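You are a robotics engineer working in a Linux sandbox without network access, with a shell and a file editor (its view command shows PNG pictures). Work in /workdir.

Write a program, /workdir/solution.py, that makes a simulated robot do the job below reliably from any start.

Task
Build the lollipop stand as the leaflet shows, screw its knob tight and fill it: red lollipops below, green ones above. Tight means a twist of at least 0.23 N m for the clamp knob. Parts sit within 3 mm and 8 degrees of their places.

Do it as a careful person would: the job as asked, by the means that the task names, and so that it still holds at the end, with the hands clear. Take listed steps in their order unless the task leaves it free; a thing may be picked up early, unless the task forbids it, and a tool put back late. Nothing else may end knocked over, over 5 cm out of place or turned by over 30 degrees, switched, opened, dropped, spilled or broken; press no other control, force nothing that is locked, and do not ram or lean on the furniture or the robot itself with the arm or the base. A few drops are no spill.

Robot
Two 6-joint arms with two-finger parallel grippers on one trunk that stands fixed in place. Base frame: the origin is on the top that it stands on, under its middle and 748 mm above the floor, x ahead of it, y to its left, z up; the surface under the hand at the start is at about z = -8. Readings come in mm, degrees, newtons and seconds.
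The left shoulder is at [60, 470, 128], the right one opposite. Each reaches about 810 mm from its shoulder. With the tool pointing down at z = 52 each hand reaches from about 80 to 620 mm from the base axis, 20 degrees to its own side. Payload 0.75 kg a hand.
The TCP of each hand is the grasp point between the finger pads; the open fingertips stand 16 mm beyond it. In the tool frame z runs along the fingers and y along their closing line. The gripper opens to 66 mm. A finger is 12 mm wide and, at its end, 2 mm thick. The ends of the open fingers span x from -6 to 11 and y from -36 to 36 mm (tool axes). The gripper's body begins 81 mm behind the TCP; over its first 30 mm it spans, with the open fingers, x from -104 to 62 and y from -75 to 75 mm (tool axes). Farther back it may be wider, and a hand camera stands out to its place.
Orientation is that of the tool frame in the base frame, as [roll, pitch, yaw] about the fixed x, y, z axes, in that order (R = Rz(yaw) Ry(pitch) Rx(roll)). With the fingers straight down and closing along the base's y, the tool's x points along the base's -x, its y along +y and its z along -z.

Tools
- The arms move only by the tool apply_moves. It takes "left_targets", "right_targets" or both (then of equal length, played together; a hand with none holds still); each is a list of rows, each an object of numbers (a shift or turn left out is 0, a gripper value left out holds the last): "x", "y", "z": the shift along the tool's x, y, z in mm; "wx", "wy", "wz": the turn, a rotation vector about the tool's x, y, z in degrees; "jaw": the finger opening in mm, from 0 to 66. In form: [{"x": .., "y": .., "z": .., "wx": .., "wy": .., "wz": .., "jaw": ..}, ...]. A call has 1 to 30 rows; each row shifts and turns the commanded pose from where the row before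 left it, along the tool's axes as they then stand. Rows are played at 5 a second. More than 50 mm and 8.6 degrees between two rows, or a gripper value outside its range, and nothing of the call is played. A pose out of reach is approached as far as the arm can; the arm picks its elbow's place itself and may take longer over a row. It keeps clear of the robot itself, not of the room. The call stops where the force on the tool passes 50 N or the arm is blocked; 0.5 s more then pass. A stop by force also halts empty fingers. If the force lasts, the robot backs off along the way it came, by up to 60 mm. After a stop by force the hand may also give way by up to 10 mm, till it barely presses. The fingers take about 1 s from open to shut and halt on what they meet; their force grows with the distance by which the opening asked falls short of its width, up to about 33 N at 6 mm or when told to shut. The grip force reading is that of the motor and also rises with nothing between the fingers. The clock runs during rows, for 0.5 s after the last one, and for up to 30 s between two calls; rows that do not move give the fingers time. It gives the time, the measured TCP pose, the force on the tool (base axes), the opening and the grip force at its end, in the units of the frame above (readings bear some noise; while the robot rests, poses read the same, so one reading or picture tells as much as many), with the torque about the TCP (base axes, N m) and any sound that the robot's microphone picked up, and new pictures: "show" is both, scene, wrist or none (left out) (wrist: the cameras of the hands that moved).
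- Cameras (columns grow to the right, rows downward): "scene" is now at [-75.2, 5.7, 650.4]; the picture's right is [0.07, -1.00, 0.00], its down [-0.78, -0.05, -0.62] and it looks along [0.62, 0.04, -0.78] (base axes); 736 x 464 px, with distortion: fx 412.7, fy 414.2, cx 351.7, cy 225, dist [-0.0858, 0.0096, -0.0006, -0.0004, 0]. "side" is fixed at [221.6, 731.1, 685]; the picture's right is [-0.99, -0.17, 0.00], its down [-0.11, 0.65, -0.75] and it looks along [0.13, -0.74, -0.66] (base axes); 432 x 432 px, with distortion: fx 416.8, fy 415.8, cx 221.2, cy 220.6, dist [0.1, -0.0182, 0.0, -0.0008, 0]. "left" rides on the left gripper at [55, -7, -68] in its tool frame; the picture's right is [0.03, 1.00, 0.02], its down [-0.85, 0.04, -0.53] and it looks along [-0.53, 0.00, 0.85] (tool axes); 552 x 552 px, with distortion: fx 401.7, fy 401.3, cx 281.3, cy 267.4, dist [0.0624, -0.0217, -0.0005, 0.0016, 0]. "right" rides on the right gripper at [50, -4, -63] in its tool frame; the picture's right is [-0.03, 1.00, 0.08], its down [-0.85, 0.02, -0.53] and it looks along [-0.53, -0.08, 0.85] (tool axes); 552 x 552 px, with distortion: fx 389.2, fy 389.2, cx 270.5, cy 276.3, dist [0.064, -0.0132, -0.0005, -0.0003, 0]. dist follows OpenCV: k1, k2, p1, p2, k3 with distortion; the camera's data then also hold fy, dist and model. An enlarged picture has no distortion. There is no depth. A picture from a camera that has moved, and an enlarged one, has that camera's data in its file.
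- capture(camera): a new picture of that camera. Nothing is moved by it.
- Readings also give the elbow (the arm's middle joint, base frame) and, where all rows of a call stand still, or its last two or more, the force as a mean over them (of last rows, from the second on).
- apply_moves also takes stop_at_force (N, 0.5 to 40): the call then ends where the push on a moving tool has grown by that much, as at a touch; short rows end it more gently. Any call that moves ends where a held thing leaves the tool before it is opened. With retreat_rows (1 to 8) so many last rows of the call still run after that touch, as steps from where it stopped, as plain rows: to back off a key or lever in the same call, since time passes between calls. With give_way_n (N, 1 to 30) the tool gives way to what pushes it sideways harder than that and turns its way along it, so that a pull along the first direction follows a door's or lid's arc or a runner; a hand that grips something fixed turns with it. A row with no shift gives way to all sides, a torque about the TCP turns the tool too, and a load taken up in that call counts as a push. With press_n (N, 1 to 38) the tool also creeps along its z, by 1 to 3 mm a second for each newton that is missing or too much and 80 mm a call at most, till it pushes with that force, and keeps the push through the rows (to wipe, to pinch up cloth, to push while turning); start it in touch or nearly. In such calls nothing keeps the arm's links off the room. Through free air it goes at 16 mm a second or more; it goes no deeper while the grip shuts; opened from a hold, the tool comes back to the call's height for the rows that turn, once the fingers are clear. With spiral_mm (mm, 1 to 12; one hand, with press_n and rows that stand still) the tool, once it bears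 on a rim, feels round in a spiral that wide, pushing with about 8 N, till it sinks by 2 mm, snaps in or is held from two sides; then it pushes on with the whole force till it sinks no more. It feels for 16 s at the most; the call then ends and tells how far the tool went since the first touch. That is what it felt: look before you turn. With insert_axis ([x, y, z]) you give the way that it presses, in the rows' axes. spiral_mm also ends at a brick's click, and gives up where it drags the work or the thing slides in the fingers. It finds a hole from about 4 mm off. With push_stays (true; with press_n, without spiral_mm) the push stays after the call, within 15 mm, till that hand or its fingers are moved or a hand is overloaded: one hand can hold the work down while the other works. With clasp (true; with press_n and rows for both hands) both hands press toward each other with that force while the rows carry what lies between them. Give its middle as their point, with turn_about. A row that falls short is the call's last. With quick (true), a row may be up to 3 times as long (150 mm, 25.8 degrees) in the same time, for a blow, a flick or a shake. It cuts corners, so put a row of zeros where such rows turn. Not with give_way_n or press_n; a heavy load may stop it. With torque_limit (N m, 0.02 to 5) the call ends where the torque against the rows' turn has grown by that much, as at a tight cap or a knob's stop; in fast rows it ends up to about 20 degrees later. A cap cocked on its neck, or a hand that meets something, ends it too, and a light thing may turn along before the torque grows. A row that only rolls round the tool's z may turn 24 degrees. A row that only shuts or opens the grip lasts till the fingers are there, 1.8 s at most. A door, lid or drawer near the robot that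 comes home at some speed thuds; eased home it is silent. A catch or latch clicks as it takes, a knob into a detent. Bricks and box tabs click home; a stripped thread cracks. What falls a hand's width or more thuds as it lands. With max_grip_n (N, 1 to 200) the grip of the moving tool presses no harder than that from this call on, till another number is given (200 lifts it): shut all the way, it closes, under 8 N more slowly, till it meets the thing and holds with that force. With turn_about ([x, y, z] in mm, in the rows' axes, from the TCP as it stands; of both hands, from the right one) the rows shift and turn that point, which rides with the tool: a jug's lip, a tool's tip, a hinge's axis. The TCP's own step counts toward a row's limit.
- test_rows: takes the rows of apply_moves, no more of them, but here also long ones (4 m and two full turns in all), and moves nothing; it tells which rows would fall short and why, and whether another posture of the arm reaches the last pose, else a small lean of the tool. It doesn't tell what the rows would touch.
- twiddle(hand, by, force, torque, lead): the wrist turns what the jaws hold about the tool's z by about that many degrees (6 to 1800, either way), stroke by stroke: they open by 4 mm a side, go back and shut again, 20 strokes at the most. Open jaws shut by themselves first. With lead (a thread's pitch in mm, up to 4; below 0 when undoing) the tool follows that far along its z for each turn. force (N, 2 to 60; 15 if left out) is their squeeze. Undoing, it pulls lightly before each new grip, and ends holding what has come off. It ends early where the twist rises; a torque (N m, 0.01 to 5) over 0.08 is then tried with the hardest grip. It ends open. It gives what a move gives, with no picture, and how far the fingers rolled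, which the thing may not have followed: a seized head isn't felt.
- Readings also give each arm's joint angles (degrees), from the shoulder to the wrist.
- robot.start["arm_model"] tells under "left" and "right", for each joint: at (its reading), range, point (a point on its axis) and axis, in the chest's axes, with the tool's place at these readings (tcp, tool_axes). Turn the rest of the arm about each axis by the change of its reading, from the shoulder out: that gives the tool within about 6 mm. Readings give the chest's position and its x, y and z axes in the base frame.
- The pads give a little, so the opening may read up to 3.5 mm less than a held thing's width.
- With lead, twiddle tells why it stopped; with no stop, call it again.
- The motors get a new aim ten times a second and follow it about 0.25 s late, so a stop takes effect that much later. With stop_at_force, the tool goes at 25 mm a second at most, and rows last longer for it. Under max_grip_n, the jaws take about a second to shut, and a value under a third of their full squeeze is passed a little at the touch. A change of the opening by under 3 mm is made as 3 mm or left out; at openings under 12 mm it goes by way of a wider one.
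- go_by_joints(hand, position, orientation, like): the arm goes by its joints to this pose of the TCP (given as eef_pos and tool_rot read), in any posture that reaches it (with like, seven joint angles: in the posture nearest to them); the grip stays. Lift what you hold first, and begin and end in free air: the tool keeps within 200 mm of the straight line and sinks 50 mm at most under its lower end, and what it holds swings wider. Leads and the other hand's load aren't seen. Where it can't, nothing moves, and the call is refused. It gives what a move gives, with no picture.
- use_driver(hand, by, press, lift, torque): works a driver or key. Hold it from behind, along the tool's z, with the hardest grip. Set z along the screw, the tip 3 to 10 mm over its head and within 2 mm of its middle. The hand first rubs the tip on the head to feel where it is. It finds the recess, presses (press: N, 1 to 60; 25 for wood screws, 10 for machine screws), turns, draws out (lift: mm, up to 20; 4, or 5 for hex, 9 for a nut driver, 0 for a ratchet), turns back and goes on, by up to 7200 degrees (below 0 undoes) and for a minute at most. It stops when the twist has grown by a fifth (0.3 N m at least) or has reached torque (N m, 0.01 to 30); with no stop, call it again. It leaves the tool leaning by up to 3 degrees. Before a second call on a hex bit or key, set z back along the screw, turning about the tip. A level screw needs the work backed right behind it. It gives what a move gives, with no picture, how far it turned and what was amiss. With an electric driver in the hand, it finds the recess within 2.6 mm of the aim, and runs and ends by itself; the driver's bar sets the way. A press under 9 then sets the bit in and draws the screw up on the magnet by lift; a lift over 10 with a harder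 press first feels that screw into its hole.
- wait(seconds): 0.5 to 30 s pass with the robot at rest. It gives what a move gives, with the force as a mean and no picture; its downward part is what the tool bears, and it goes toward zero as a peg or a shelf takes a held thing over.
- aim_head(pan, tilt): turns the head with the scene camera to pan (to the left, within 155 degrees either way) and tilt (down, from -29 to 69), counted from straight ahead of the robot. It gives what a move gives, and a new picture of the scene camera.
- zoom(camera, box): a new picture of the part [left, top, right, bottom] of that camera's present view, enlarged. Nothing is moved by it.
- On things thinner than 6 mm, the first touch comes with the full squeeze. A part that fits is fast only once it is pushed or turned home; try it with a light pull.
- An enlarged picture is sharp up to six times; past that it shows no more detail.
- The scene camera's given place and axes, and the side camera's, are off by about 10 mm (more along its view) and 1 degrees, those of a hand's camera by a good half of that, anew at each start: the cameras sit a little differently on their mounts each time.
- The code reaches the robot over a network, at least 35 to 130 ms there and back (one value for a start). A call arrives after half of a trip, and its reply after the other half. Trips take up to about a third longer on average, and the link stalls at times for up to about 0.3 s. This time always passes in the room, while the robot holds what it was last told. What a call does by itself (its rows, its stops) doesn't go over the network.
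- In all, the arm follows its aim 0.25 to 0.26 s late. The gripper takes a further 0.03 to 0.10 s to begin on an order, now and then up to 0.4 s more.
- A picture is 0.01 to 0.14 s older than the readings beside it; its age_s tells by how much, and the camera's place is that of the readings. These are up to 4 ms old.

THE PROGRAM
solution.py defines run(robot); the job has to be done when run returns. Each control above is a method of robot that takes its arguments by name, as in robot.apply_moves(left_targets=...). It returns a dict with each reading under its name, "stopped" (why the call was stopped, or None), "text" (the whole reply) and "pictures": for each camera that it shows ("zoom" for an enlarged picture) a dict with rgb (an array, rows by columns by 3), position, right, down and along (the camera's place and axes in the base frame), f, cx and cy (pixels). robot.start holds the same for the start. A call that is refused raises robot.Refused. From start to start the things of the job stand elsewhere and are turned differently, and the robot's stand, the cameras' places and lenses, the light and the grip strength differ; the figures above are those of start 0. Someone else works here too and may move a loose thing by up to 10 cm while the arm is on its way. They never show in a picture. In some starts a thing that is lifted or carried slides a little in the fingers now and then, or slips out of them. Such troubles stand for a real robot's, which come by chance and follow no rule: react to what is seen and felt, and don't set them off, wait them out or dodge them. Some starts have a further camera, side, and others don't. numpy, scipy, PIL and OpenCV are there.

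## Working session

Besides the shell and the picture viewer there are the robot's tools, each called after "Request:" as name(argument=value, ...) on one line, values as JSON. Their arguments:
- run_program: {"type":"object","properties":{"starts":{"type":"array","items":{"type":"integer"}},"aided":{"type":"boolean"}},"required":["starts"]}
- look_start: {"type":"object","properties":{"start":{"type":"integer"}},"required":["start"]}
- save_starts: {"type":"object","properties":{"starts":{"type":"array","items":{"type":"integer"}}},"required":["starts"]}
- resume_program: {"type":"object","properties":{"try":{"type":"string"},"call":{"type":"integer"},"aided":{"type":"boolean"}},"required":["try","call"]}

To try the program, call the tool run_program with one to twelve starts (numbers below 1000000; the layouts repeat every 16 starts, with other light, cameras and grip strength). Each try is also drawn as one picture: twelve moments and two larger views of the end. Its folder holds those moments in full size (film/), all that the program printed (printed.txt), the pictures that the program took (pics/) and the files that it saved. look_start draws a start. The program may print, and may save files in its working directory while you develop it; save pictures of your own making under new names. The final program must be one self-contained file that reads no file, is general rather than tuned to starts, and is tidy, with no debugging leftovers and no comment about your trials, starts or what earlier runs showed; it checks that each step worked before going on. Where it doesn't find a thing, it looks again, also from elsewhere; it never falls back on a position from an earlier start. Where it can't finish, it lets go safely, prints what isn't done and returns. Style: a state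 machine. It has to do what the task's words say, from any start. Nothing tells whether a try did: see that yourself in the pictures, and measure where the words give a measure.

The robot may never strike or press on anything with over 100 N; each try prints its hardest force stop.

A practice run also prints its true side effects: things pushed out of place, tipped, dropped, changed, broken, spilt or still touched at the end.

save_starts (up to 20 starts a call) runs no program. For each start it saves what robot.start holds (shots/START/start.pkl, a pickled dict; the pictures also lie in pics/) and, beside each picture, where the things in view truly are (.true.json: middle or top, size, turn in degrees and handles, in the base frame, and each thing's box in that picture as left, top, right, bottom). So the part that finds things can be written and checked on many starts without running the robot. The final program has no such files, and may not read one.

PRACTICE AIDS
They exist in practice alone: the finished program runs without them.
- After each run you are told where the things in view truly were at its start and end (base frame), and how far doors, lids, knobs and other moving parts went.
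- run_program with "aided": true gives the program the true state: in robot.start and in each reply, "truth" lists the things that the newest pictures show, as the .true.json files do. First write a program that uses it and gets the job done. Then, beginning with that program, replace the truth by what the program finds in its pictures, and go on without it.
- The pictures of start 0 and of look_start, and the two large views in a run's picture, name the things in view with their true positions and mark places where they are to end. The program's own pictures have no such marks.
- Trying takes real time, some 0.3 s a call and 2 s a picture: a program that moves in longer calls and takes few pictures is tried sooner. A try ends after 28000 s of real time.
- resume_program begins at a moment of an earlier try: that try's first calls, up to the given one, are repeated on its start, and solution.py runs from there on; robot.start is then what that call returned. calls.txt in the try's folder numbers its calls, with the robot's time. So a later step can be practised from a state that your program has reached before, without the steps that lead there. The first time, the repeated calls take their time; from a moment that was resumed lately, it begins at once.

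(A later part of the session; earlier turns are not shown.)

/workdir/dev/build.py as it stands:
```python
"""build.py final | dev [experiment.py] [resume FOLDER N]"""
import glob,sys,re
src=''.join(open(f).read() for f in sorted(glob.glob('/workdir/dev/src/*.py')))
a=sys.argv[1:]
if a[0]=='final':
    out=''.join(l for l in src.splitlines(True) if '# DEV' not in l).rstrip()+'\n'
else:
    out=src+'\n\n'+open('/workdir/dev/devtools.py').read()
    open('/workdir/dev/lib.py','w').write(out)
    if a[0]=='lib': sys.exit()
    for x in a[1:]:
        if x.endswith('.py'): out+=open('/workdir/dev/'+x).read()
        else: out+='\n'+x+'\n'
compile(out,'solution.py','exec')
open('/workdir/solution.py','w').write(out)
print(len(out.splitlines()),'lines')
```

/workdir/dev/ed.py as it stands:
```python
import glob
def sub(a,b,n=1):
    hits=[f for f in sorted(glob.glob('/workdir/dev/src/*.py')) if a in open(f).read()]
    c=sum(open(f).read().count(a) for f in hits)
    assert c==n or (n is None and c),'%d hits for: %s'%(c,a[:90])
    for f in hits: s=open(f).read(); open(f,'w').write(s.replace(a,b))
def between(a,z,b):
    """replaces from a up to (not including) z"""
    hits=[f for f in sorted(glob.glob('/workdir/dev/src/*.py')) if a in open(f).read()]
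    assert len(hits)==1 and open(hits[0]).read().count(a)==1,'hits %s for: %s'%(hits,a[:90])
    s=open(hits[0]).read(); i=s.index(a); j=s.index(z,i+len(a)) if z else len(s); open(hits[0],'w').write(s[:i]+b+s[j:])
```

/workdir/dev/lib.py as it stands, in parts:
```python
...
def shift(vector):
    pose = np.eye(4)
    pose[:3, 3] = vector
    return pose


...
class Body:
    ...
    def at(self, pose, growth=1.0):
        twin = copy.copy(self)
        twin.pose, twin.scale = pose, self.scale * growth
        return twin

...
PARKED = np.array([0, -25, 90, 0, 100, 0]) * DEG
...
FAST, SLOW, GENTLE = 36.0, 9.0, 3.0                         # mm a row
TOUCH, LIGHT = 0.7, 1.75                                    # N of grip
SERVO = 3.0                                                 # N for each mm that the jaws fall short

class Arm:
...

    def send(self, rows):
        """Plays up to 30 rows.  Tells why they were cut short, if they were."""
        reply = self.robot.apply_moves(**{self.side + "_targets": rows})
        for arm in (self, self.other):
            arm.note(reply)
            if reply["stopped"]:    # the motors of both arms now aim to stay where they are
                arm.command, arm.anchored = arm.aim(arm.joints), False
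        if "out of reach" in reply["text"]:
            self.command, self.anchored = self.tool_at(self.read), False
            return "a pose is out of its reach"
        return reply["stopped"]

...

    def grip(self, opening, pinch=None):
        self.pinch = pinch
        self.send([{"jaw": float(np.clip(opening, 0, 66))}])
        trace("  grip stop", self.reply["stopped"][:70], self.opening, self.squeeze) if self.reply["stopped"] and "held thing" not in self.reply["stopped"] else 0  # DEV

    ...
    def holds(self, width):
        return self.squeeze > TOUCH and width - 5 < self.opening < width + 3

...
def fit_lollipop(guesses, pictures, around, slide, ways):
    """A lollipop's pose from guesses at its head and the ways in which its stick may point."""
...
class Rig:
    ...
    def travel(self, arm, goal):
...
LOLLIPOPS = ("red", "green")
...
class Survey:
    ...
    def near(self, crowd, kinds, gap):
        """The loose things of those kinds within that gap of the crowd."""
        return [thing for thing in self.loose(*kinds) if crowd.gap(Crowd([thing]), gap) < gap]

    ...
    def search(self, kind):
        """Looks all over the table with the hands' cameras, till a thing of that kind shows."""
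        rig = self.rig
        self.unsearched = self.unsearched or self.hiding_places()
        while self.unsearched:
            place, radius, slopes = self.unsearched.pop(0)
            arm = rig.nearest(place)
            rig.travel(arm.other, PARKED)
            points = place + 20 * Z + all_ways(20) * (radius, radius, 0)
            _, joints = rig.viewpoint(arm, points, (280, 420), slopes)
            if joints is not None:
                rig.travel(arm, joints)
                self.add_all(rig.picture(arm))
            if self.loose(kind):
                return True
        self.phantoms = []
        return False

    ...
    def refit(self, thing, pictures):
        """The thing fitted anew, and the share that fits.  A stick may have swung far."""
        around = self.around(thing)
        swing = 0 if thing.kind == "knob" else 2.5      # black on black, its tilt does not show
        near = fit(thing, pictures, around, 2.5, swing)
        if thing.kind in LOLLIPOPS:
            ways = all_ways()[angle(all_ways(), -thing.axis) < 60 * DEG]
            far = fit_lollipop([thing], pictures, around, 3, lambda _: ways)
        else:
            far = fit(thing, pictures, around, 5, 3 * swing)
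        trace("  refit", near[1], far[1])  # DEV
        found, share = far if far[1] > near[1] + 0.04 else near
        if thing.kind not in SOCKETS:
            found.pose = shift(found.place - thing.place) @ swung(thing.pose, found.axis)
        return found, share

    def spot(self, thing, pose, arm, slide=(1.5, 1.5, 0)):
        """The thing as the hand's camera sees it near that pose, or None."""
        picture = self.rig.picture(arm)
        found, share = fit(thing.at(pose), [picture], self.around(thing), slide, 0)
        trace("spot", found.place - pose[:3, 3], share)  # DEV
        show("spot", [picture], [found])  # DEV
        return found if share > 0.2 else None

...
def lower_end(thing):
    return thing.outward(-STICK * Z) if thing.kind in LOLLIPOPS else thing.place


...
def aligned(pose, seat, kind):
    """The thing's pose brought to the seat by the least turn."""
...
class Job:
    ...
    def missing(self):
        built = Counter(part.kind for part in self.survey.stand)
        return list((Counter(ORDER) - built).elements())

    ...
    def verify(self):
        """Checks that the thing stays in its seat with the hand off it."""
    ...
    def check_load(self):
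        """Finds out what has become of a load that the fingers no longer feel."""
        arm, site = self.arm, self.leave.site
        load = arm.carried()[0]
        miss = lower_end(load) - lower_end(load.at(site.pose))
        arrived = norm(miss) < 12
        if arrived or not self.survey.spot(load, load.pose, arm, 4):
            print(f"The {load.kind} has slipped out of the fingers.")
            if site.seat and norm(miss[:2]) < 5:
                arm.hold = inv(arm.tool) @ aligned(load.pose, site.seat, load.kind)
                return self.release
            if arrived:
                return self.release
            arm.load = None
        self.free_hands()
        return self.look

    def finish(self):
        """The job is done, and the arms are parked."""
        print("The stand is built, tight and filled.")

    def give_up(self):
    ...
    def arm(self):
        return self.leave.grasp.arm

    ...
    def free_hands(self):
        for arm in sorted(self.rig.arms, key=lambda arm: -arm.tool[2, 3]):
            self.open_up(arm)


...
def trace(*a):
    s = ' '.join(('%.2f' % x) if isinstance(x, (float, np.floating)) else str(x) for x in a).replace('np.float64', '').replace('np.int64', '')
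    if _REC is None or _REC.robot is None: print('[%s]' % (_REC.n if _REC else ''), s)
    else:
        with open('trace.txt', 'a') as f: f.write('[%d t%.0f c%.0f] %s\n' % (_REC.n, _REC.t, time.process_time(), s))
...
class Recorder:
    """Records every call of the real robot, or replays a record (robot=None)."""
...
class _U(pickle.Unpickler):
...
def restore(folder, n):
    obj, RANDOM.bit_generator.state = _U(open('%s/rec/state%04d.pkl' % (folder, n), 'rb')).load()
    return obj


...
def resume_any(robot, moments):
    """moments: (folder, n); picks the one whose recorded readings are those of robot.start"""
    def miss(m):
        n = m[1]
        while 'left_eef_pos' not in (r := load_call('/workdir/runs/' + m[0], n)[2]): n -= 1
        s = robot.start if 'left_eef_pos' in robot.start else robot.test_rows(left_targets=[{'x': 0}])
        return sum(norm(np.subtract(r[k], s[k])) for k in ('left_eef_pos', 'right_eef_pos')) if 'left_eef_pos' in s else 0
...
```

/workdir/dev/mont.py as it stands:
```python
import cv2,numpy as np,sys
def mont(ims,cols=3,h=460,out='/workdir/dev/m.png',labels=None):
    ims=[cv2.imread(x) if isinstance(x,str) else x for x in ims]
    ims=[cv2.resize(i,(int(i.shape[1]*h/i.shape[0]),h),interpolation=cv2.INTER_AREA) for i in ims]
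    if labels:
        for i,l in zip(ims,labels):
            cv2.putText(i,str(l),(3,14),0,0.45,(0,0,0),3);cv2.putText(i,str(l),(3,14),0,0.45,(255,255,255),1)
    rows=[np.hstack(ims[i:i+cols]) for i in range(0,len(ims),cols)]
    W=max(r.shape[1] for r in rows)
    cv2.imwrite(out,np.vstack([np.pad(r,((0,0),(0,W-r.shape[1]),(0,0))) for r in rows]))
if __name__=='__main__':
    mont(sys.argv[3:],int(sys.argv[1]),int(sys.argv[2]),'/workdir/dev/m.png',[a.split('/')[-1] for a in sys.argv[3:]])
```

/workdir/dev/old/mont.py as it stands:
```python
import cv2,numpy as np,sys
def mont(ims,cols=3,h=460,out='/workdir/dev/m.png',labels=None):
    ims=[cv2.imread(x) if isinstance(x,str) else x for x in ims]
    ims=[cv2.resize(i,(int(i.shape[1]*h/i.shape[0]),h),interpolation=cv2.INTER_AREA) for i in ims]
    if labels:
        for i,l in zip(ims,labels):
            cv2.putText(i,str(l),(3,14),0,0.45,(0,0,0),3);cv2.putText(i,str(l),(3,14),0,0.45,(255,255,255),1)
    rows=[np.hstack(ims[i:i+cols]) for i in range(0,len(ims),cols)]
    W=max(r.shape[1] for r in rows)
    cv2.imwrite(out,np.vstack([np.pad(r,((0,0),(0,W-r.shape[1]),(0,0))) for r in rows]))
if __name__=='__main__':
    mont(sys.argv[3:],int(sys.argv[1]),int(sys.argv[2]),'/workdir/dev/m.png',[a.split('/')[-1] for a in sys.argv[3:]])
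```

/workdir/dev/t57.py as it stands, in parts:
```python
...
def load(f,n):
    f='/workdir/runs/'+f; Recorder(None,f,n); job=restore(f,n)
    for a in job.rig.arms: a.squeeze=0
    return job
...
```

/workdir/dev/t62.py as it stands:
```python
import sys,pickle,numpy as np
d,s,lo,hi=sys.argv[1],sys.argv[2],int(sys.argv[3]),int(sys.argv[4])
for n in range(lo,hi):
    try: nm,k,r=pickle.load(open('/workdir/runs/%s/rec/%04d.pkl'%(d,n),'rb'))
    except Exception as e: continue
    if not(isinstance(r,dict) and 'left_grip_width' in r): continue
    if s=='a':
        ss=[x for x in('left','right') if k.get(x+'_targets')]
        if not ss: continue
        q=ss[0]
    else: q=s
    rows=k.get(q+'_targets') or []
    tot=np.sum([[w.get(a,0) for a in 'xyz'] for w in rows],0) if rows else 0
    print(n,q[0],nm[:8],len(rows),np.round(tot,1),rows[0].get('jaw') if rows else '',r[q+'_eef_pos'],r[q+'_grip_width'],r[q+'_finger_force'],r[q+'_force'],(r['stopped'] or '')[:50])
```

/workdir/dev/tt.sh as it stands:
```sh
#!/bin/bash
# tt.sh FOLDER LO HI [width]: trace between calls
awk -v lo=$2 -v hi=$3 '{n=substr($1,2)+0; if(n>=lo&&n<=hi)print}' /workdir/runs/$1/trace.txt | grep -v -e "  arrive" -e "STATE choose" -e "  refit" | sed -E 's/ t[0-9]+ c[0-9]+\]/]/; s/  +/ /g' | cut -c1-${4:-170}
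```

View /workdir/dev/m2.png

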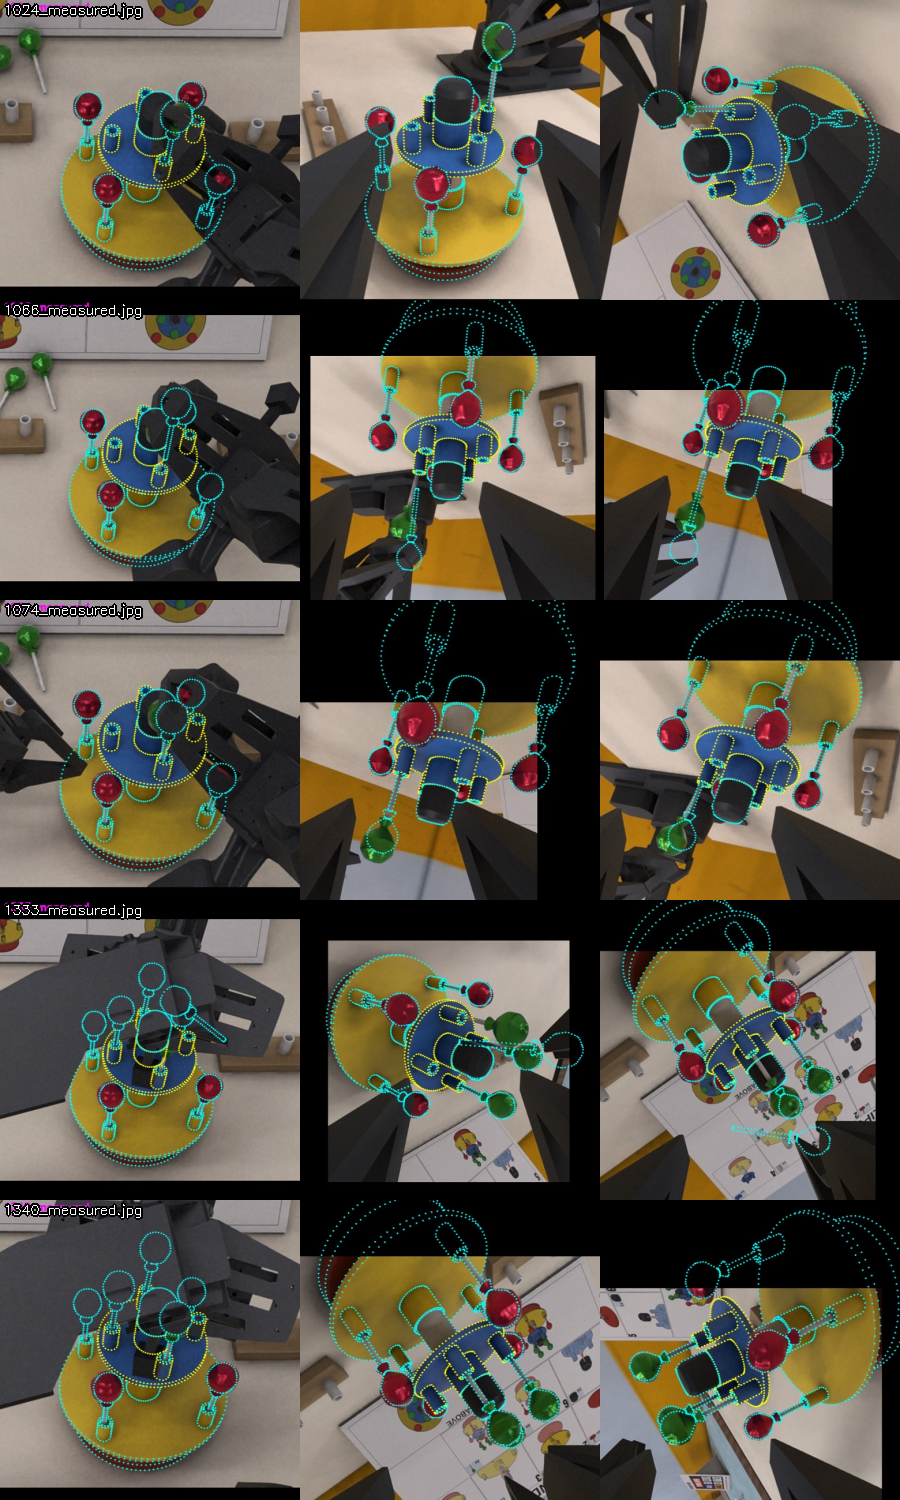

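View /workdir/dev/m.png

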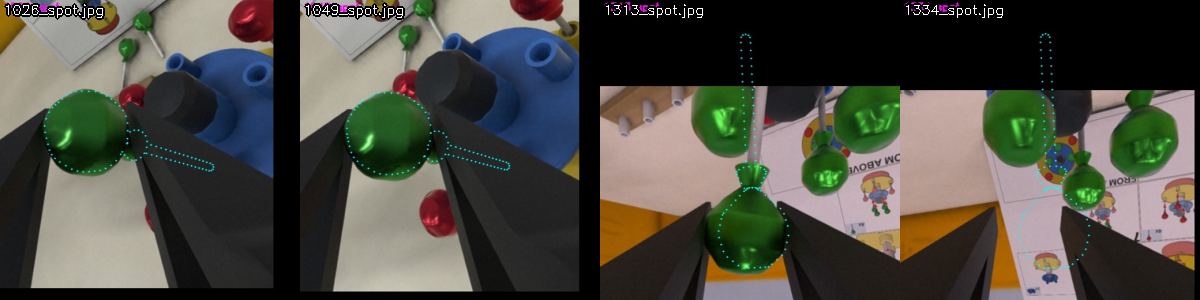

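```bash
cd /workdir/dev; sed -n 60,135p src/45_fit.py; ./tt.sh 075_start158 790 812 200 | grep -v twist; ./tt.sh 075_start149 695 712 220; cat res.sh; grep STATE ../runs/075_start152/trace.txt | awk -F'[[ ]' '($2>=1011 && $2<=1075)||($2>=1308 && $2<=1322)' | tr '\n' ' '
```

```text
            unlikely = (((steps + gone) / (spread + 1e-9)) ** 2).sum(-1)
            return support(steps, blur).max(-1).mean(-1) - 0.002 * unlikely

        step = best_step(score, spread, 6, 150) if part == 1 else np.zeros(7)
        for _ in range(6):
            weights = support(step, 0) / sharp ** 2 / 4
            scaled = slopes * spread
            stiffness = scaled.T @ (scaled * weights.sum(1, keepdims=True)) + np.eye(7)
            pull = scaled.T @ (weights * offsets).sum(1) - gone / (spread + 1e-9)
            step = spread * np.linalg.solve(stiffness, pull)
        share = support(step, 0).max(-1).mean()
        gone = gone + step
        body = body.at(nudged(body.pose, step), 1 + step[6])
    return body, share


def best_fit(bodies, *arguments):
    return max((fit(body, *arguments) for body in bodies), key=lambda result: result[1])


def centred(pictures, body, around, slide, swing=0):
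    """Those pictures that show the body, each with its camera shifted to see it just there."""
    kept = []
    for picture in pictures:
        found, share = fit(body, [picture], around, slide, swing)
        trace("  centred", found.place - body.place, share) if VERBOSE else 0  # DEV
        if share > 0.33:
            kept.append(copy.copy(picture))
            kept[-1].pose = shift(body.place - found.place) @ picture.pose
    return kept


def head_votes(colour, radius, places, picture, around=None, known=None):
    """For each place, how much the picture looks like a lollipop's head there, from -1 to 1.

    What the crowd around hides does not count, nor what is in line with the known things."""
    sight = unit(places - picture.eye)[:, None]
    across = unit(np.cross(sight, picture.pose[:3, 1]))
    turns = np.arange(0, 360, 30)[:, None] * DEG
    ring = radius * (across * np.cos(turns) + np.cross(sight, across) * np.sin(turns))
    points = places[:, None] + 0.72 * ring
    inner, outer = picture.colours(points), picture.colours(points + 0.56 * ring)
    contrast = np.tanh(norm(np.log((inner + 15) / (outer + 15)), axis=2) / 0.4)
    votes = np.where(is_colour(inner, colour), contrast, -1) * picture.covers(points)
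    if around:
        points = (points - 0.7 * radius * sight).reshape(-1, 3)
        counts = picture.shows(points, around) & ~known.hides(picture.eye, 2 * points - picture.eye)
        votes *= counts.reshape(votes.shape)
    return votes.mean(1)


def crossed_heads(colour, scale, layers, pictures, things):
    """New heads among the things, at those places of the layers where two views agree on one."""
    hopes = [sum(np.maximum(head_votes(colour, HEAD * scale, layer, picture), -0.2)
                 for picture in pictures) for layer in layers]
    places = np.vstack(layers)[np.argsort(-np.concatenate(hopes))[:1200]]
    around = Crowd(things)
    known = [thing for thing in things if thing.solids[0].colour == colour]
    for _ in range(6):
        votes = np.array([head_votes(colour, HEAD * scale, places, picture, around, Crowd(known))
                          for picture in pictures])
        for other in known:
            votes *= norm(places - other.place, axis=1) > 1.5 * HEAD
        best = np.argmax(votes.sum(0) - places[:, 2] / 200)
        trace("  head", colour, places[best], votes[:, best]) if votes[:, best].sum() > 0.4 else 0  # DEV
        if votes[:, best].sum() < 0.85:
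            return
        known.append(Body(colour + " head", shift(places[best]), scale))
        eyes = [picture.eye for picture, vote in zip(pictures, votes[:, best]) if vote > 0.3]
        if views_cross(eyes, places[best]) and has_room(known[-1], around, 0.6):
            yield known[-1]


def views_cross(eyes, place):
    return any(math.sin(angle(a - place, b - place)) > 0.55
               for a, b in itertools.combinations(eyes, 2))
[800] STATE check_knob
[806] view left 0 0.79
[806] SETBACK no free way for the left arm 
[806] STATE recover
[806] STATE look
[700] stand [-0.59 -0.65 0. ] 0.06 0.62
[700] STATE inspect
[701] view right 1 0.97
[704] view right 2 0.76
[707] head red [ 240.15 -109.59 8.55] [0.98 0.99 0.99]
[707] inspect red [ 237.35 -109.08 8.04] [ 0.19 0.01 -0.47] [-0.99 -0.01 0.11] 1.16 -133.94 3 0.62
[707] STATE plan
[707] plan red takes 1 direct 0.22 tried 0 ('left', (0.22), array([ 237., -109., 8.]), array([ 0.65, 0.01, -0.76])) ('left', (0.0), array([283., 223., 109.]), array([-0.19, -0.66, -0.73])) axis [-0.68 0. -0.73] width 23.
[707] STATE pick
[711] SETBACK no free way for the left arm 
[711] STATE recover
[711] STATE look
#!/bin/bash
# res.sh FOLDER N [code]
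cd /workdir/dev; python3 build.py dev "def run(robot):
    job = resume(robot, '$1', $2)
    $3
    job.run()"
[1011 t1524 c111] STATE insert [1025 t1546 c113] STATE recover [1025 t1546 c113] STATE check_load [1026 t1546 c114] STATE look [1033 t1557 c114] STATE choose [1033 t1557 c114] STATE replan [1033 t1557 c114] STATE aim [1043 t1576 c116] STATE insert [1048 t1585 c117] STATE recover [1048 t1585 c117] STATE check_load [1050 t1587 c117] STATE look [1056 t1597 c118] STATE choose [1056 t1597 c118] STATE replan [1056 t1597 c118] STATE aim [1066 t1614 c119] STATE recover [1066 t1614 c119] STATE check_load [1067 t1614 c120] STATE release [1069 t1618 c120] STATE verify [1074 t1622 c121] STATE recover [1074 t1622 c121] STATE look [1308 t1990 c149] STATE aim [1312 t1997 c149] STATE recover [1312 t1997 c149] STATE check_load [1313 t1997 c150] STATE look [1319 t2004 c150] STATE choose [1319 t2004 c150] STATE replan [1319 t2004 c150] STATE aim 
```

```bash
cd /workdir/dev; sed -n 135,185p src/45_fit.py; cat > e.py <<'EOF'
from ed import *
sub('''TOUCH, LIGHT = 0.7, 1.75                                    # N of grip
''','''TOUCH, LIGHT, FIRM, FULL = 0.7, 1.75, 3.5, 200              # N of grip
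''')
sub('''    def send(self, rows):''','''    def send(self, rows, **options):''')
sub('''self.robot.apply_moves(**{self.side + "_targets": rows})''','''self.robot.apply_moves(**{self.side + "_targets": rows}, **options)''')
sub('''    def grip(self, opening, pinch=None):
        self.pinch = pinch
        self.send([{"jaw": float(np.clip(opening, 0, 66))}])
''','''    def grip(self, opening, pinch=None, **options):
        self.pinch = pinch
        self.send([{"jaw": float(np.clip(opening, 0, 66))}], **options)
''')
sub('''        rig.travel(arm.other, PARKED)
        arm.grip(move.opening)
''','''        rig.travel(arm.other, PARKED)
        arm.grip(move.opening, max_grip_n=FULL)
''')
between('''        miss = lower_end(load) - lower_end(load.at(site.pose))''','''    def finish(self):''','''        miss = lower_end(load) - lower_end(load.at(site.pose))
        over_seat = site.seat and norm(miss[:2]) < 5
        arrived = miss[2] < site.seat.depth - 3 if over_seat else norm(miss) < 12
        if not arrived and self.survey.spot(load, load.pose, arm, 4):
            arm.grip(0, max_grip_n=FIRM if load.kind in LOLLIPOPS else FULL)
            trace("firmed", arm.opening, arm.squeeze)  # DEV
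        if not arm.holds(self.leave.grasp.width):
            print(f"The {load.kind} has slipped out of the fingers.")
            if over_seat:
                arm.hold = inv(arm.tool) @ aligned(load.pose, site.seat, load.kind)
            if over_seat or arrived:
                return self.release
            arm.load = None
        self.free_hands()
        return self.look

''')
sub('''            far = fit_lollipop([thing], pictures, around, 3, lambda _: ways)
''','''            rises = [0] if near[1] > 0.42 else range(-8, 17, 8)
            guesses = [thing.at(shift(rise * Z) @ thing.pose) for rise in rises]
            far = fit_lollipop(guesses, pictures, around, 3, lambda _: ways)
''')
sub('''A stick may have swung far."""''','''A stick may have swung or slid far."""''')
EOF
python e.py; python build.py lib; cat > t64.py <<'EOF'
from lib import *
import lib
f='/workdir/runs/075_start152'
Recorder(None,f,1069); job=restore(f,1069)
try: print(job.verify())
except EndOfRecord as e: print('end',e)
EOF
OMP_NUM_THREADS=1 timeout 300 python t64.py
```

```text
               for a, b in itertools.combinations(eyes, 2))


def has_room(body, around, size):
    """Whether the body, shrunk to that size, keeps out of the crowd."""
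    return Crowd([body.at(body.pose, size)]).gap(around, 1) > 0.01


def stick_support(lollipop, picture, ways, around):
    """For each way from the head, how much the picture looks like a wrapper and a stick there."""
    stations = np.r_[16, 19, np.linspace(25, STICK - 2, 10), STICK + 4] * lollipop.scale
    points = lollipop.place + ways[:, None] * stations[:, None]
    across = unit(np.cross(ways, lollipop.place - picture.eye))[:, None]
    middle, left, right = (picture.colours(points + side * across) for side in (0, -3.6, 3.6))
    contrast = np.log((middle + 15) / (left + 15)) * np.log((middle + 15) / (right + 15))
    support = np.tanh(np.sqrt(np.maximum(contrast.sum(2), 0)) / 0.2) * is_colour(middle, "white")
    support[:, :2] = is_colour(middle[:, :2], lollipop.kind)
    head = Crowd([Body(lollipop.kind + " head", lollipop.pose, lollipop.scale)])
    points = points.reshape(-1, 3)
    seen = picture.shows(points, around) & ~head.hides(picture.eye, 2 * points - picture.eye, 1)
    return ((support - 0.3) * seen.reshape(support.shape)) @ np.r_[1.5, 1.5, [1] * 10, -1]


def fit_lollipop(guesses, pictures, around, slide, ways):
    """A lollipop's pose from guesses at its head and the ways in which its stick may point."""
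    kind, scale = guesses[0].kind, guesses[0].scale
    heads = [Body(kind + " head", guess.pose, scale) for guess in guesses]
    lollipop = Body(kind, best_fit(heads, pictures, around, slide, 0)[0].pose, scale)
    ways = ways(lollipop.place)
    support = sum(stick_support(lollipop, picture, ways, around) for picture in pictures)
    trials = []
    for _ in range(3):
        way = ways[support.argmax()]
        trials.append(lollipop.at(pointing(lollipop.place, -way)))
        support[angle(ways, way) < 8 * DEG] = -math.inf
    lollipop, share = best_fit(trials, pictures, around, np.minimum(slide, 0.7), 2)
    return lollipop.at(pointing(lollipop.place, lollipop.axis)), share


@functools.cache
def all_ways(count=6000):
    """Unit vectors spread evenly over the sphere."""
    heights, turns = np.linspace(-1, 1, count), np.arange(count) * math.pi * (3 - math.sqrt(5))
    return np.c_[np.sqrt(1 - heights ** 2)[:, None] * np.c_[np.cos(turns), np.sin(turns)], heights]


[1071] view left 1 0.88
[1074] stand [ 0. -0.  0.] 0.01 0.61
[1074]   refit 0.29 0.42
[1074] measured [-2.66  2.12 10.16] [-0.02 -0.01  1.  ] 3 0.42
[1074] mounted green [-1.44  2.97 10.18] [-0.02 -0.01  1.  ]
<bound method Job.pick of <lib.Job object at 0x7f29b1d37620>>
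```

```bash
cd /workdir/dev; cat > e.py <<'EOF'
from ed import *
sub('''        if not arrived and self.survey.spot(load, load.pose, arm, 4):
            arm.grip(0''','''        if in_fingers := not arrived and self.survey.spot(load, load.pose, arm, 4):
            arm.grip(0''')
sub('''        if not arm.holds(self.leave.grasp.width):
            print(f"The {load.kind} has slipped''','''        if not in_fingers or arm.opening < self.leave.grasp.width / 2:
            print(f"The {load.kind} has slipped''')
sub('''"""Finds out what has become of a load that the fingers no longer feel."""''','''"""Looks for a load that the fingers no longer feel, and shuts them if it is there."""''')
EOF
python e.py; cat > r1.py <<'EOF'
def run(robot):
    job = resume_any(robot, [('075_start152', 1025), ('075_start152', 1048), ('075_start152', 1312)])
    n = len(job.missing())
    def cp(job):
        if job.resume == 'choose' and len(job.missing()) < n - (1 if n < 3 else 0): raise SystemExit
    globals()['checkpoint'] = cp
    try: job.run()
    except SystemExit: pass
EOF
python build.py dev r1.py
```

```text
2495 lines
```

Request:
resume_program(try="075_start152", call=1025, aided=true)

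```text
start 152: the program ran to its end; ended at 1778 s after 136 calls; force stops 0; side effects: none; picture: runs/076_start152/film.png
truly, at the start (base frame, mm): large tier middle [230.0, 195.0, 8.0], turned 75.0 degrees; small tier middle [276.0, 57.0, 8.0], turned -2.0 degrees; spacer sleeve middle [148.0, -304.0, 15.0], turned 170.0 degrees; red lollipop middle [374.0, 85.0, 2.0], turned -73.0 degrees; green lollipop middle [534.0, 1.0, 2.0], turned 111.0 degrees; green lollipop middle [509.0, 51.0, 2.0], turned 41.0 degrees; red lollipop middle [511.0, -115.0, 2.0], turned 82.0 degrees; green lollipop middle [515.0, 6.0, 3.0], turned -142.0 degrees; red lollipop middle [362.0, -477.0, 2.0], turned 129.0 degrees; green lollipop middle [199.0, -336.0, 2.0], turned 36.0 degrees; red lollipop middle [260.0, -440.0, 2.0], turned -131.0 degrees; clamp knob middle [208.0, -170.0, 8.0], turned 62.0 degrees; lollipop stand foot middle [342.0, -99.0, 69.0], turned -81.0 degrees; lollipop holder middle [447.0, 106.0, 12.0], turned -88.0 degrees; lollipop holder middle [428.0, -298.0, 12.0], turned -89.0 degrees; leaflet middle [678.0, -46.0, 137.0], turned -90.0 degrees
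truly, at the end (base frame, mm): large tier middle [343.0, -99.0, 46.0], turned 99.0 degrees; small tier middle [342.0, -98.0, 114.0], turned 8.0 degrees; spacer sleeve middle [343.0, -98.0, 80.0], turned 180.0 degrees; red lollipop middle [379.0, -46.0, 79.0], turned 94.0 degrees; green lollipop middle [534.0, 1.0, 2.0], turned 111.0 degrees; green lollipop middle [509.0, 51.0, 2.0], turned 41.0 degrees; red lollipop middle [303.0, -151.0, 79.0], turned -32.0 degrees; green lollipop middle [171.0, -3.0, 6.0], turned -146.0 degrees; red lollipop middle [292.0, -60.0, 79.0], turned -89.0 degrees; green lollipop middle [376.0, -93.0, 147.0], turned -118.0 degrees; red lollipop middle [392.0, -136.0, 79.0], turned 76.0 degrees; clamp knob middle [342.0, -98.0, 141.0], turned -106.0 degrees; lollipop holder middle [428.0, -298.0, 12.0], turned -89.0 degrees
Setback in aim: the green is not to be seen at its seat
Setback in aim: the green is not to be seen at its seat
Setback in aim: the green is not to be seen at its seat
```

Request:
resume_program(try="075_start152", call=1048, aided=true)

```text
start 152: the program ran to its end; ended at 1610 s after 14 calls; force stops 0; side effects: none; picture: runs/077_start152/film.png
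truly, at the start (base frame, mm): large tier middle [230.0, 195.0, 8.0], turned 75.0 degrees; small tier middle [276.0, 57.0, 8.0], turned -2.0 degrees; spacer sleeve middle [148.0, -304.0, 15.0], turned 170.0 degrees; red lollipop middle [374.0, 85.0, 2.0], turned -73.0 degrees; green lollipop middle [534.0, 1.0, 2.0], turned 111.0 degrees; green lollipop middle [509.0, 51.0, 2.0], turned 41.0 degrees; red lollipop middle [511.0, -115.0, 2.0], turned 82.0 degrees; green lollipop middle [515.0, 6.0, 3.0], turned -142.0 degrees; red lollipop middle [362.0, -477.0, 2.0], turned 129.0 degrees; green lollipop middle [199.0, -336.0, 2.0], turned 36.0 degrees; red lollipop middle [260.0, -440.0, 2.0], turned -131.0 degrees; clamp knob middle [208.0, -170.0, 8.0], turned 62.0 degrees; lollipop stand foot middle [342.0, -99.0, 69.0], turned -81.0 degrees; lollipop holder middle [447.0, 106.0, 12.0], turned -88.0 degrees; lollipop holder middle [428.0, -298.0, 12.0], turned -89.0 degrees; leaflet middle [678.0, -46.0, 137.0], turned -90.0 degrees
truly, at the end (base frame, mm): large tier middle [343.0, -99.0, 46.0], turned 99.0 degrees; small tier middle [342.0, -98.0, 114.0], turned 8.0 degrees; red lollipop middle [379.0, -46.0, 79.0], turned 94.0 degrees; green lollipop middle [534.0, 1.0, 2.0], turned 111.0 degrees; green lollipop middle [509.0, 51.0, 2.0], turned 41.0 degrees; red lollipop middle [303.0, -151.0, 79.0], turned -32.0 degrees; green lollipop middle [308.0, -102.0, 147.0], turned 175.0 degrees; red lollipop middle [292.0, -60.0, 79.0], turned -89.0 degrees; green lollipop middle [199.0, -336.0, 2.0], turned 36.0 degrees; red lollipop middle [392.0, -136.0, 79.0], turned 76.0 degrees; clamp knob middle [342.0, -98.0, 141.0], turned -106.0 degrees; lollipop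 holder middle [428.0, -298.0, 12.0], turned -89.0 degrees
The green has slipped out of the fingers.
```

Request:
resume_program(try="075_start152", call=1312, aided=true)

```text
start 152: the program ran to its end; ended at 2391 s after 248 calls; force stops 0; side effects: none; picture: runs/078_start152/film.png
truly, at the start (base frame, mm): large tier middle [230.0, 195.0, 8.0], turned 75.0 degrees; small tier middle [276.0, 57.0, 8.0], turned -2.0 degrees; spacer sleeve middle [148.0, -304.0, 15.0], turned 170.0 degrees; red lollipop middle [374.0, 85.0, 2.0], turned -73.0 degrees; green lollipop middle [534.0, 1.0, 2.0], turned 111.0 degrees; green lollipop middle [509.0, 51.0, 2.0], turned 41.0 degrees; red lollipop middle [511.0, -115.0, 2.0], turned 82.0 degrees; green lollipop middle [515.0, 6.0, 3.0], turned -142.0 degrees; red lollipop middle [362.0, -477.0, 2.0], turned 129.0 degrees; green lollipop middle [199.0, -336.0, 2.0], turned 36.0 degrees; red lollipop middle [260.0, -440.0, 2.0], turned -131.0 degrees; clamp knob middle [208.0, -170.0, 8.0], turned 62.0 degrees; lollipop stand foot middle [342.0, -99.0, 69.0], turned -81.0 degrees; lollipop holder middle [447.0, 106.0, 12.0], turned -88.0 degrees; lollipop holder middle [428.0, -298.0, 12.0], turned -89.0 degrees; leaflet middle [678.0, -46.0, 137.0], turned -90.0 degrees
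truly, at the end (base frame, mm): large tier middle [343.0, -99.0, 46.0], turned 99.0 degrees; small tier middle [342.0, -98.0, 114.0], turned 8.0 degrees; red lollipop middle [379.0, -46.0, 79.0], turned 94.0 degrees; green lollipop middle [349.0, -135.0, 147.0], turned 16.0 degrees; green lollipop middle [335.0, -64.0, 147.0], turned -94.0 degrees; red lollipop middle [303.0, -151.0, 79.0], turned -32.0 degrees; green lollipop middle [307.0, -103.0, 147.0], turned -109.0 degrees; red lollipop middle [292.0, -60.0, 79.0], turned -89.0 degrees; green lollipop middle [376.0, -93.0, 147.0], turned -117.0 degrees; red lollipop middle [392.0, -136.0, 79.0], turned 76.0 degrees; clamp knob middle [342.0, -98.0, 141.0], turned -106.0 degrees; lollipop holder middle [428.0, -298.0, 12.0], turned -89.0 degrees
Setback in aim: the green is not to be seen at its seat
Setback in aim: the green is not to be seen at its seat
The green has slid in the fingers.
Setback in insert: the left fingers no longer feel the green
```

```bash
cd /workdir/dev; for r in 076 077 078; do echo == $r; grep -E "SETBACK|firmed|spot|measured|mounted|STATE lay|glance|down" ../runs/${r}_start152/trace.txt | sed 's/ t[0-9]* c[0-9]*//; s/  */ /g' | cut -c1-130 | head -32; done; python t62.py 076_start152 a 1026 1050 | grep " r " | cut -c1-150; python t62.py 078_start152 a 1313 1340 | grep " l " | cut -c1-150; ls ../runs/076_start152/dbg | head -4;  ls ../runs/078_start152/dbg | head -4; python mont.py 1 330 $(ls ../runs/076_start152/dbg/*measured* | head -1) $(ls ../runs/078_start152/dbg/*measured* | head -1)
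```

```text
== 076
[1026] spot [-1.56 -2.69 -0.58] 0.57
[1027] firmed 22.10 3.50
[1045] measured [-2.85 2.35 1.67] [ 0.01 -0.03 1. ] 3 0.27
[1045] SETBACK the green is not to be seen at its seat 
[1061] measured [-3.44 1.89 -4.96] [ 0. -0.04 1. ] 3 0.29
[1061] SETBACK the green is not to be seen at its seat 
[1078] measured [-2.46 2.53 0.66] [ 0.01 -0.03 1. ] 3 0.32
[1078] SETBACK the green is not to be seen at its seat 
[1084] STATE lay
[1109] spot [0.29 0.88 0. ] 0.66
[1133] measured [-0.17 -0.08 -0.58] [-0.02 -0.01 1. ] 2 0.79
[1137] glance [-0.12 0.08 -0.15] [ 0.07 0.07 -0. ] 0.74 off [-0.33 0.6 26.27]
[1138] down 13.51 [-0.68 0.14 0.02] [0.07 0.11 0.18] [-0.5, 1.3, 3.2] 24.10
[1139] down 5.75 [-0.01 0.17 0.74] [ 0.25 0.05 -0.37] [0.5, 1.3, 3.8] 24.10
[1140] down -2.00 [ 0.15 -0.2 1.27] [ 0.27 -0.03 -0.34] [1.3, 1.5, 4.5] 23.90
[1146] measured [ 0.12 -0.64 1.81] [ 0. -0.01 1. ] 3 0.73
[1154] measured [-2.59 0.46 -0.25] [-0.03 -0.02 1. ] 3 0.70
[1154] mounted green [-0.01 0.74 0.88] [-0.03 -0.02 1. ]
== 077
[1055] measured [1.02 2.11 0.82] [0.01 0.02 1. ] 3 0.57
[1055] mounted green [0.26 0.6 0.84] [0.01 0.02 1. ]
== 078
[1313] spot [-2.72 3.67 -1.98] 0.36
[1314] firmed 21.40 3.50
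[1333] measured [-6.58 -1.64 -0.54] [0.08 0.04 1. ] 3 0.25
[1333] SETBACK the green is not to be seen at its seat 
[1353] measured [-1.07 0.67 -7.6 ] [-0.16 0.21 0.96] 3 0.31
[1353] SETBACK the green is not to be seen at its seat 
[1371] measured [-7.18 4.03 -0.19] [ 0.08 -0.04 1. ] 3 0.39
[1379] glance [ 0.22 -0.1 -0.02] [-0.05 -0.12 -0. ] 0.22 off [ 0.85 0.46 25.74]
[1382] STATE lay
[1408] spot [0.2 0.58 0. ] 0.53
[1442] measured [ 2.31 -1.62 -1.6 ] [-0.08 0.03 1. ] 2 0.58
[1450] glance [-0.11 -0.51 -0.16] [-0.3 -0.11 -0. ] 0.52 off [ 0.28 -0.89 26.19]
[1452] SETBACK the left fingers no longer feel the green 
[1453] spot [ 0.4 -0.83 -2.23] 0.65
[1454] firmed 23.00 2.10
[1470] measured [-0.43 -0.44 -1.26] [0.01 0.01 1. ] 2 0.69
[1474] glance [-0.02 0.14 0.24] [ 0.03 0.01 -0. ] 0.72 off [ 0.22 0.34 27.35]
[1475] down 13.51 [-0.06 -0. -3.35] [ 0.23 -0.25 -0.34] [3.3, -4.7, -1.4] 23.00
[1476] down 5.75 [ 0.73 -0.02 0.25] [ 0.3 -0.44 -0.23] [0.4, -4.2, 0.8] 23.00
[1477] down -2.00 [0.12 0.41 0.01] [-0.08 -0.32 -0.19] [4.1, -15.5, 2.2] 23.00
[1482] measured [-0.78 0.65 2.77] [-0.01 0.01 1. ] 3 0.74
[1489] measured [-0.37 -0.26 0.17] [-0.01 0.01 1. ] 3 0.60
[1489] mounted green [-0.15 -0.06 1. ] [-0.01 0.01 1. ]
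[1508] spot [-0.41 -0.55 0. ] 0.62
[1532] measured [-1.89 0.39 0.28] [ 0.02 -0.02 1. ] 2 0.73
[1536] glance [-0.01 0.14 -0.05] [0.07 0.04 0.01] 0.68 off [-0.24 0.15 25.83]
[1537] down 13.51 [-0.01 0.01 0.7 ] [-0.16 -0.02 -0.04] [6.3, -21.5, 2.2] 24.10
[1538] down 5.75 [-0.32 0.2 0.54] [ 0.36 -0.04 -0.14] [1.0, -3.0, 1.9] 24.10
[1539] down -2.00 [-0.22 0.17 2.62] [ 0.36 -0.06 -0.16] [5.3, -17.0, 0.6] 24.10
[1545] measured [ 0.4 -0.93 0.29] [-0. -0. 1.] 3 0.61
[1553] measured [ 1.83 -0.92 -0.28] [ 0.02 -0.01 1. ] 3 0.68
[1553] mounted green [ 0.54 -0.63 0.64] [ 0.02 -0.01 1. ]
1027 r apply_mo 1 [0 0 0] 0.0 [300.9, -110.8, 210.2] 22.1 3.5 [-0.5, 2.2, 0.2] 
1031 r apply_mo 28 [406.5 -70.4   3.4] None [308.0, -469.5, 359.1] 22.1 4.1 [0.7, 0.1, -4.3] 
1036 r apply_mo 28 [-398.6   99.7   -7.7] None [303.4, -109.5, 209.8] 22.1 4.1 [0.4, 1.3, 4.4] 
1049 r apply_mo 28 [ 4.161e+02 -7.870e+01  3.000e-01] None [307.7, -469.9, 359.3] 22.1 4.9 [0.0, 1.5, -5.9] 
1314 l apply_mo 1 [0 0 0] 0.0 [297.3, -102.0, 224.9] 21.4 3.5 [-3.4, 14.5, -0.2] 
1316 l apply_mo 11 [-101.4   61.5 -233.1] None [260.3, 29.7, 435.0] 21.4 4.0 [1.9, -10.1, 6.7] 
1317 l apply_mo 17 [118.4 453.  -12.7] None [314.1, 463.4, 360.7] 21.4 4.1 [6.9, -1.1, 5.9] 
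1322 l apply_mo 20 [ -46.  -541.8   37.3] None [285.2, -56.6, 319.5] 21.4 3.6 [-1.5, 5.2, -1.1] 
1323 l apply_mo 7 [ 52.2 -30.2  92.1] None [296.5, -104.1, 220.4] 21.4 3.6 [-2.5, 17.8, -4.7] 
1335 l apply_mo 11 [ -22.2  180.6 -212.8] None [248.1, 119.2, 370.5] 21.4 3.0 [0.4, -8.5, 6.2] 
1336 l apply_mo 14 [ 16.3 359.1  18. ] None [314.5, 463.1, 361.1] 21.4 3.5 [5.1, -0.5, 4.5] 
1026_spot.jpg
1045_measured.jpg
1061_measured.jpg
1078_measured.jpg
1313_spot.jpg
1333_measured.jpg
1353_measured.jpg
1371_measured.jpg
```

View /workdir/dev/m.png

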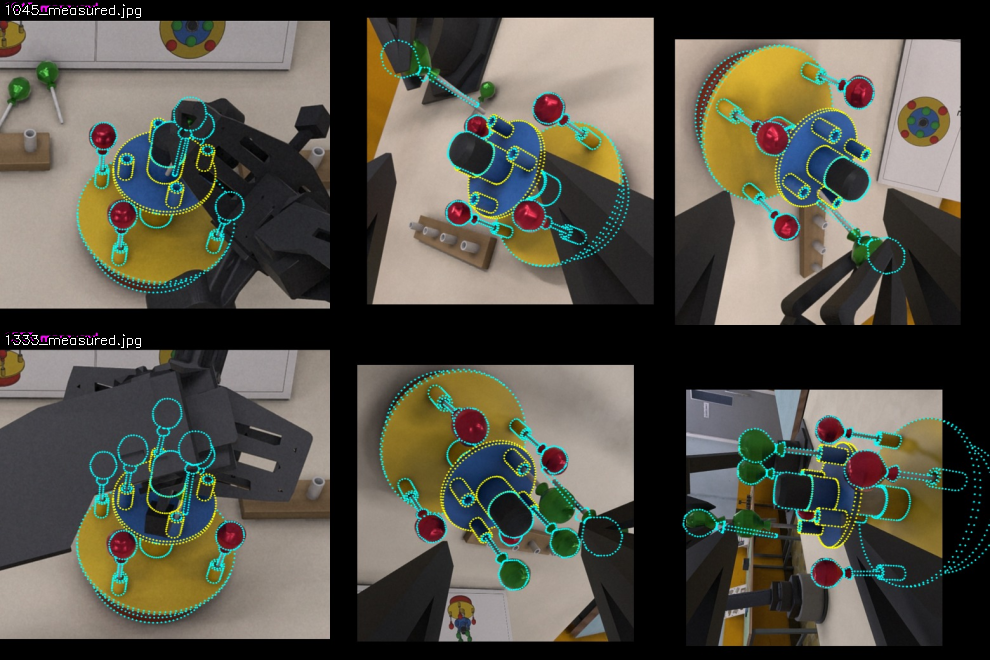

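```bash
cd /workdir/dev; cat > e.py <<'EOF'
from ed import *
sub('''            trace("firmed", arm.opening, arm.squeeze)  # DEV
''','''            trace("firmed", arm.opening, arm.squeeze)  # DEV
            self.tries += 2     # such a grip is worth one more try at most
''')
EOF
python e.py; python build.py final; python unused.py; cd ..; awk 'length>100' solution.py; grep -nE "trace|show\(|VERBOSE|DEV|truth|open\(|pickle|snapshot|checkpoint" solution.py; grep -n "#" solution.py | grep -v -- "-----" | sed 's/  */ /g' | cut -c1-150; cp solution.py dev/final_b.py
```

```text
2318 lines
234:HEAD = 12.0 # radius of a lollipop's head
235:STICK = 69.5 # from the middle of the head to the end of the stick
236:LYING = 81 * DEG # how far a lollipop is tipped when it lies on the table
237:DISC = 4.3 # thickness of a tier's disc
238:HUB = 26.8 # height of a tier's hub, and of the knob
239:SOCKET = 25.5 # height of a socket's mouth over the tier's underside
240:COLLAR = 38.6 # height of the foot's collar, on which the large tier rests
241:SLEEVE = 40.6 # height of the sleeve
242:THREAD = 6.5 # how far the knob is screwed down
243:POST = 148.0 # height of the foot with its post and stud
339:SAG = np.array([0, 0.145, 0.11, 0.53, 0.16, 1.0]) * DEG # for each N m of weight
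340:DRAG = np.array([0, 0.085, 0.062, 0.05, 0.06, 0]) * DEG # by friction, for each N m
341:PLAY = 0.14 * DEG # by friction, with no weight
342:FAST, SLOW, GENTLE = 36.0, 9.0, 3.0 # mm a row
343:TOUCH, LIGHT, FIRM, FULL = 0.7, 1.75, 3.5, 200 # N of grip
344:SERVO = 3.0 # N for each mm that the jaws fall short
353: self.shoulder = self.nominal # the readings keep to the nominal one
355: self.error = np.zeros(6) # true joint angles less those read
356: self.trim = np.zeros(6) # what the motors have lately fallen short by
357: self.load = self.hold = None # the body in the fingers, and its pose in the tool frame
358: self.pinch = None # the opening that the jaws aim at in a light grip
360: self.command = self.tool # the pose that the motors aim at
361: self.anchored = False # whether that is known exactly
374: if self.pinch: # a light grip reads noisily, but shows in the opening as well
456: if reply["stopped"]: # the motors of both arms now aim to stay where they are
544: if not self.load and self.squeeze > LIGHT: # the open fingers are bent aside
568: if self.squeeze > 0.75 * LIGHT: # or else the fingertips only rubbed the table
610:# hue and its tolerance in degrees, least and most saturation
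633: self.screens = Crowd(screens) # the robot's bodies as they stood in the view
908:BERTH = 10.0 # kept free, beyond the margins, on the way through the air
922: self.tried = [] # tool poses at which a grip has been tried
1173: # Heads at the commonest height lie on the table, the others on something.
1203:# How a thing shows from above: the colour, half length and radius of its patch, and the height
1204:# on its axis of the patch's middle. Then the share of its outline that must fit, and the ways
1205:# it can rest: how far it is tipped, and which headings to try, in degrees.
1301: self.before = None # the head's picture at the last survey
1302: self.inspected = [] # finds that were looked at closely
1303: self.phantoms = [] # those of them that were not borne out
1304: self.unsearched = [] # what is left of the present search
1547: swing = 0 if thing.kind == "knob" else 2.5 # black on black, its tilt does not show
1625:BACK = 55.0 # length of the straight way on which open fingers come and go
1626:HOVER = 20.0 # how far over the post or socket a load is looked at
1627:RESERVE = Body("reserve", np.eye(4)) # round the robot's trunk, which it takes no hand into
1629:# Where on its axis a thing is gripped, how wide it is there, how far beyond the TCP that is, the
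1630:# tool's headings and tilts to try as it rests on the table, in degrees, and what the grip costs.
1646:# A grasp is an arm, the thing's pose in its tool frame, and the width between its fingers.
1648:# A seat is a place in the frame of the part that bears it, and how deep a thing goes in there.
1650:# A site is a thing's pose, and the shifts that lead from it into free air.
1652:# A move takes or leaves a thing at a site.
1719: if norm(tool[:2, 3]) < 100: # fingers that are wide open keep farther from the trunk
1721: if grasp.width < 5: # a stick, which a finger may nudge
1848:ORDER = ["foot", *STACK, *["red"] * 4, *["green"] * 4] # the leaflet's steps
1849:ROUNDS = 16 # rounds of looking and trying that one step may take
1850:STROKE = 300 * DEG # by which the knob is turned with one grip
1851:TIGHT = 0.23 # N m that the task asks for
1884: self.rounds = Counter() # for each step
1885: self.thing, self.seats = None, [] # what is being handled, and where it belongs
1886: self.take = self.leave = None # the moves planned for it
1887: self.tries = 0 # to mount it as it is held
1888: self.twists = [] # as read while the knob turned freely
1889: self.twist = 0.0 # what the knob has borne
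1890: self.jammed = False # whether the knob has got stiff too high up
1897: except Exception as trouble: # whatever it is, the hands must still be freed
1910: # The states.
2164: self.tries += 2 # such a grip is worth one more try at most
2195: # What the states share.
```

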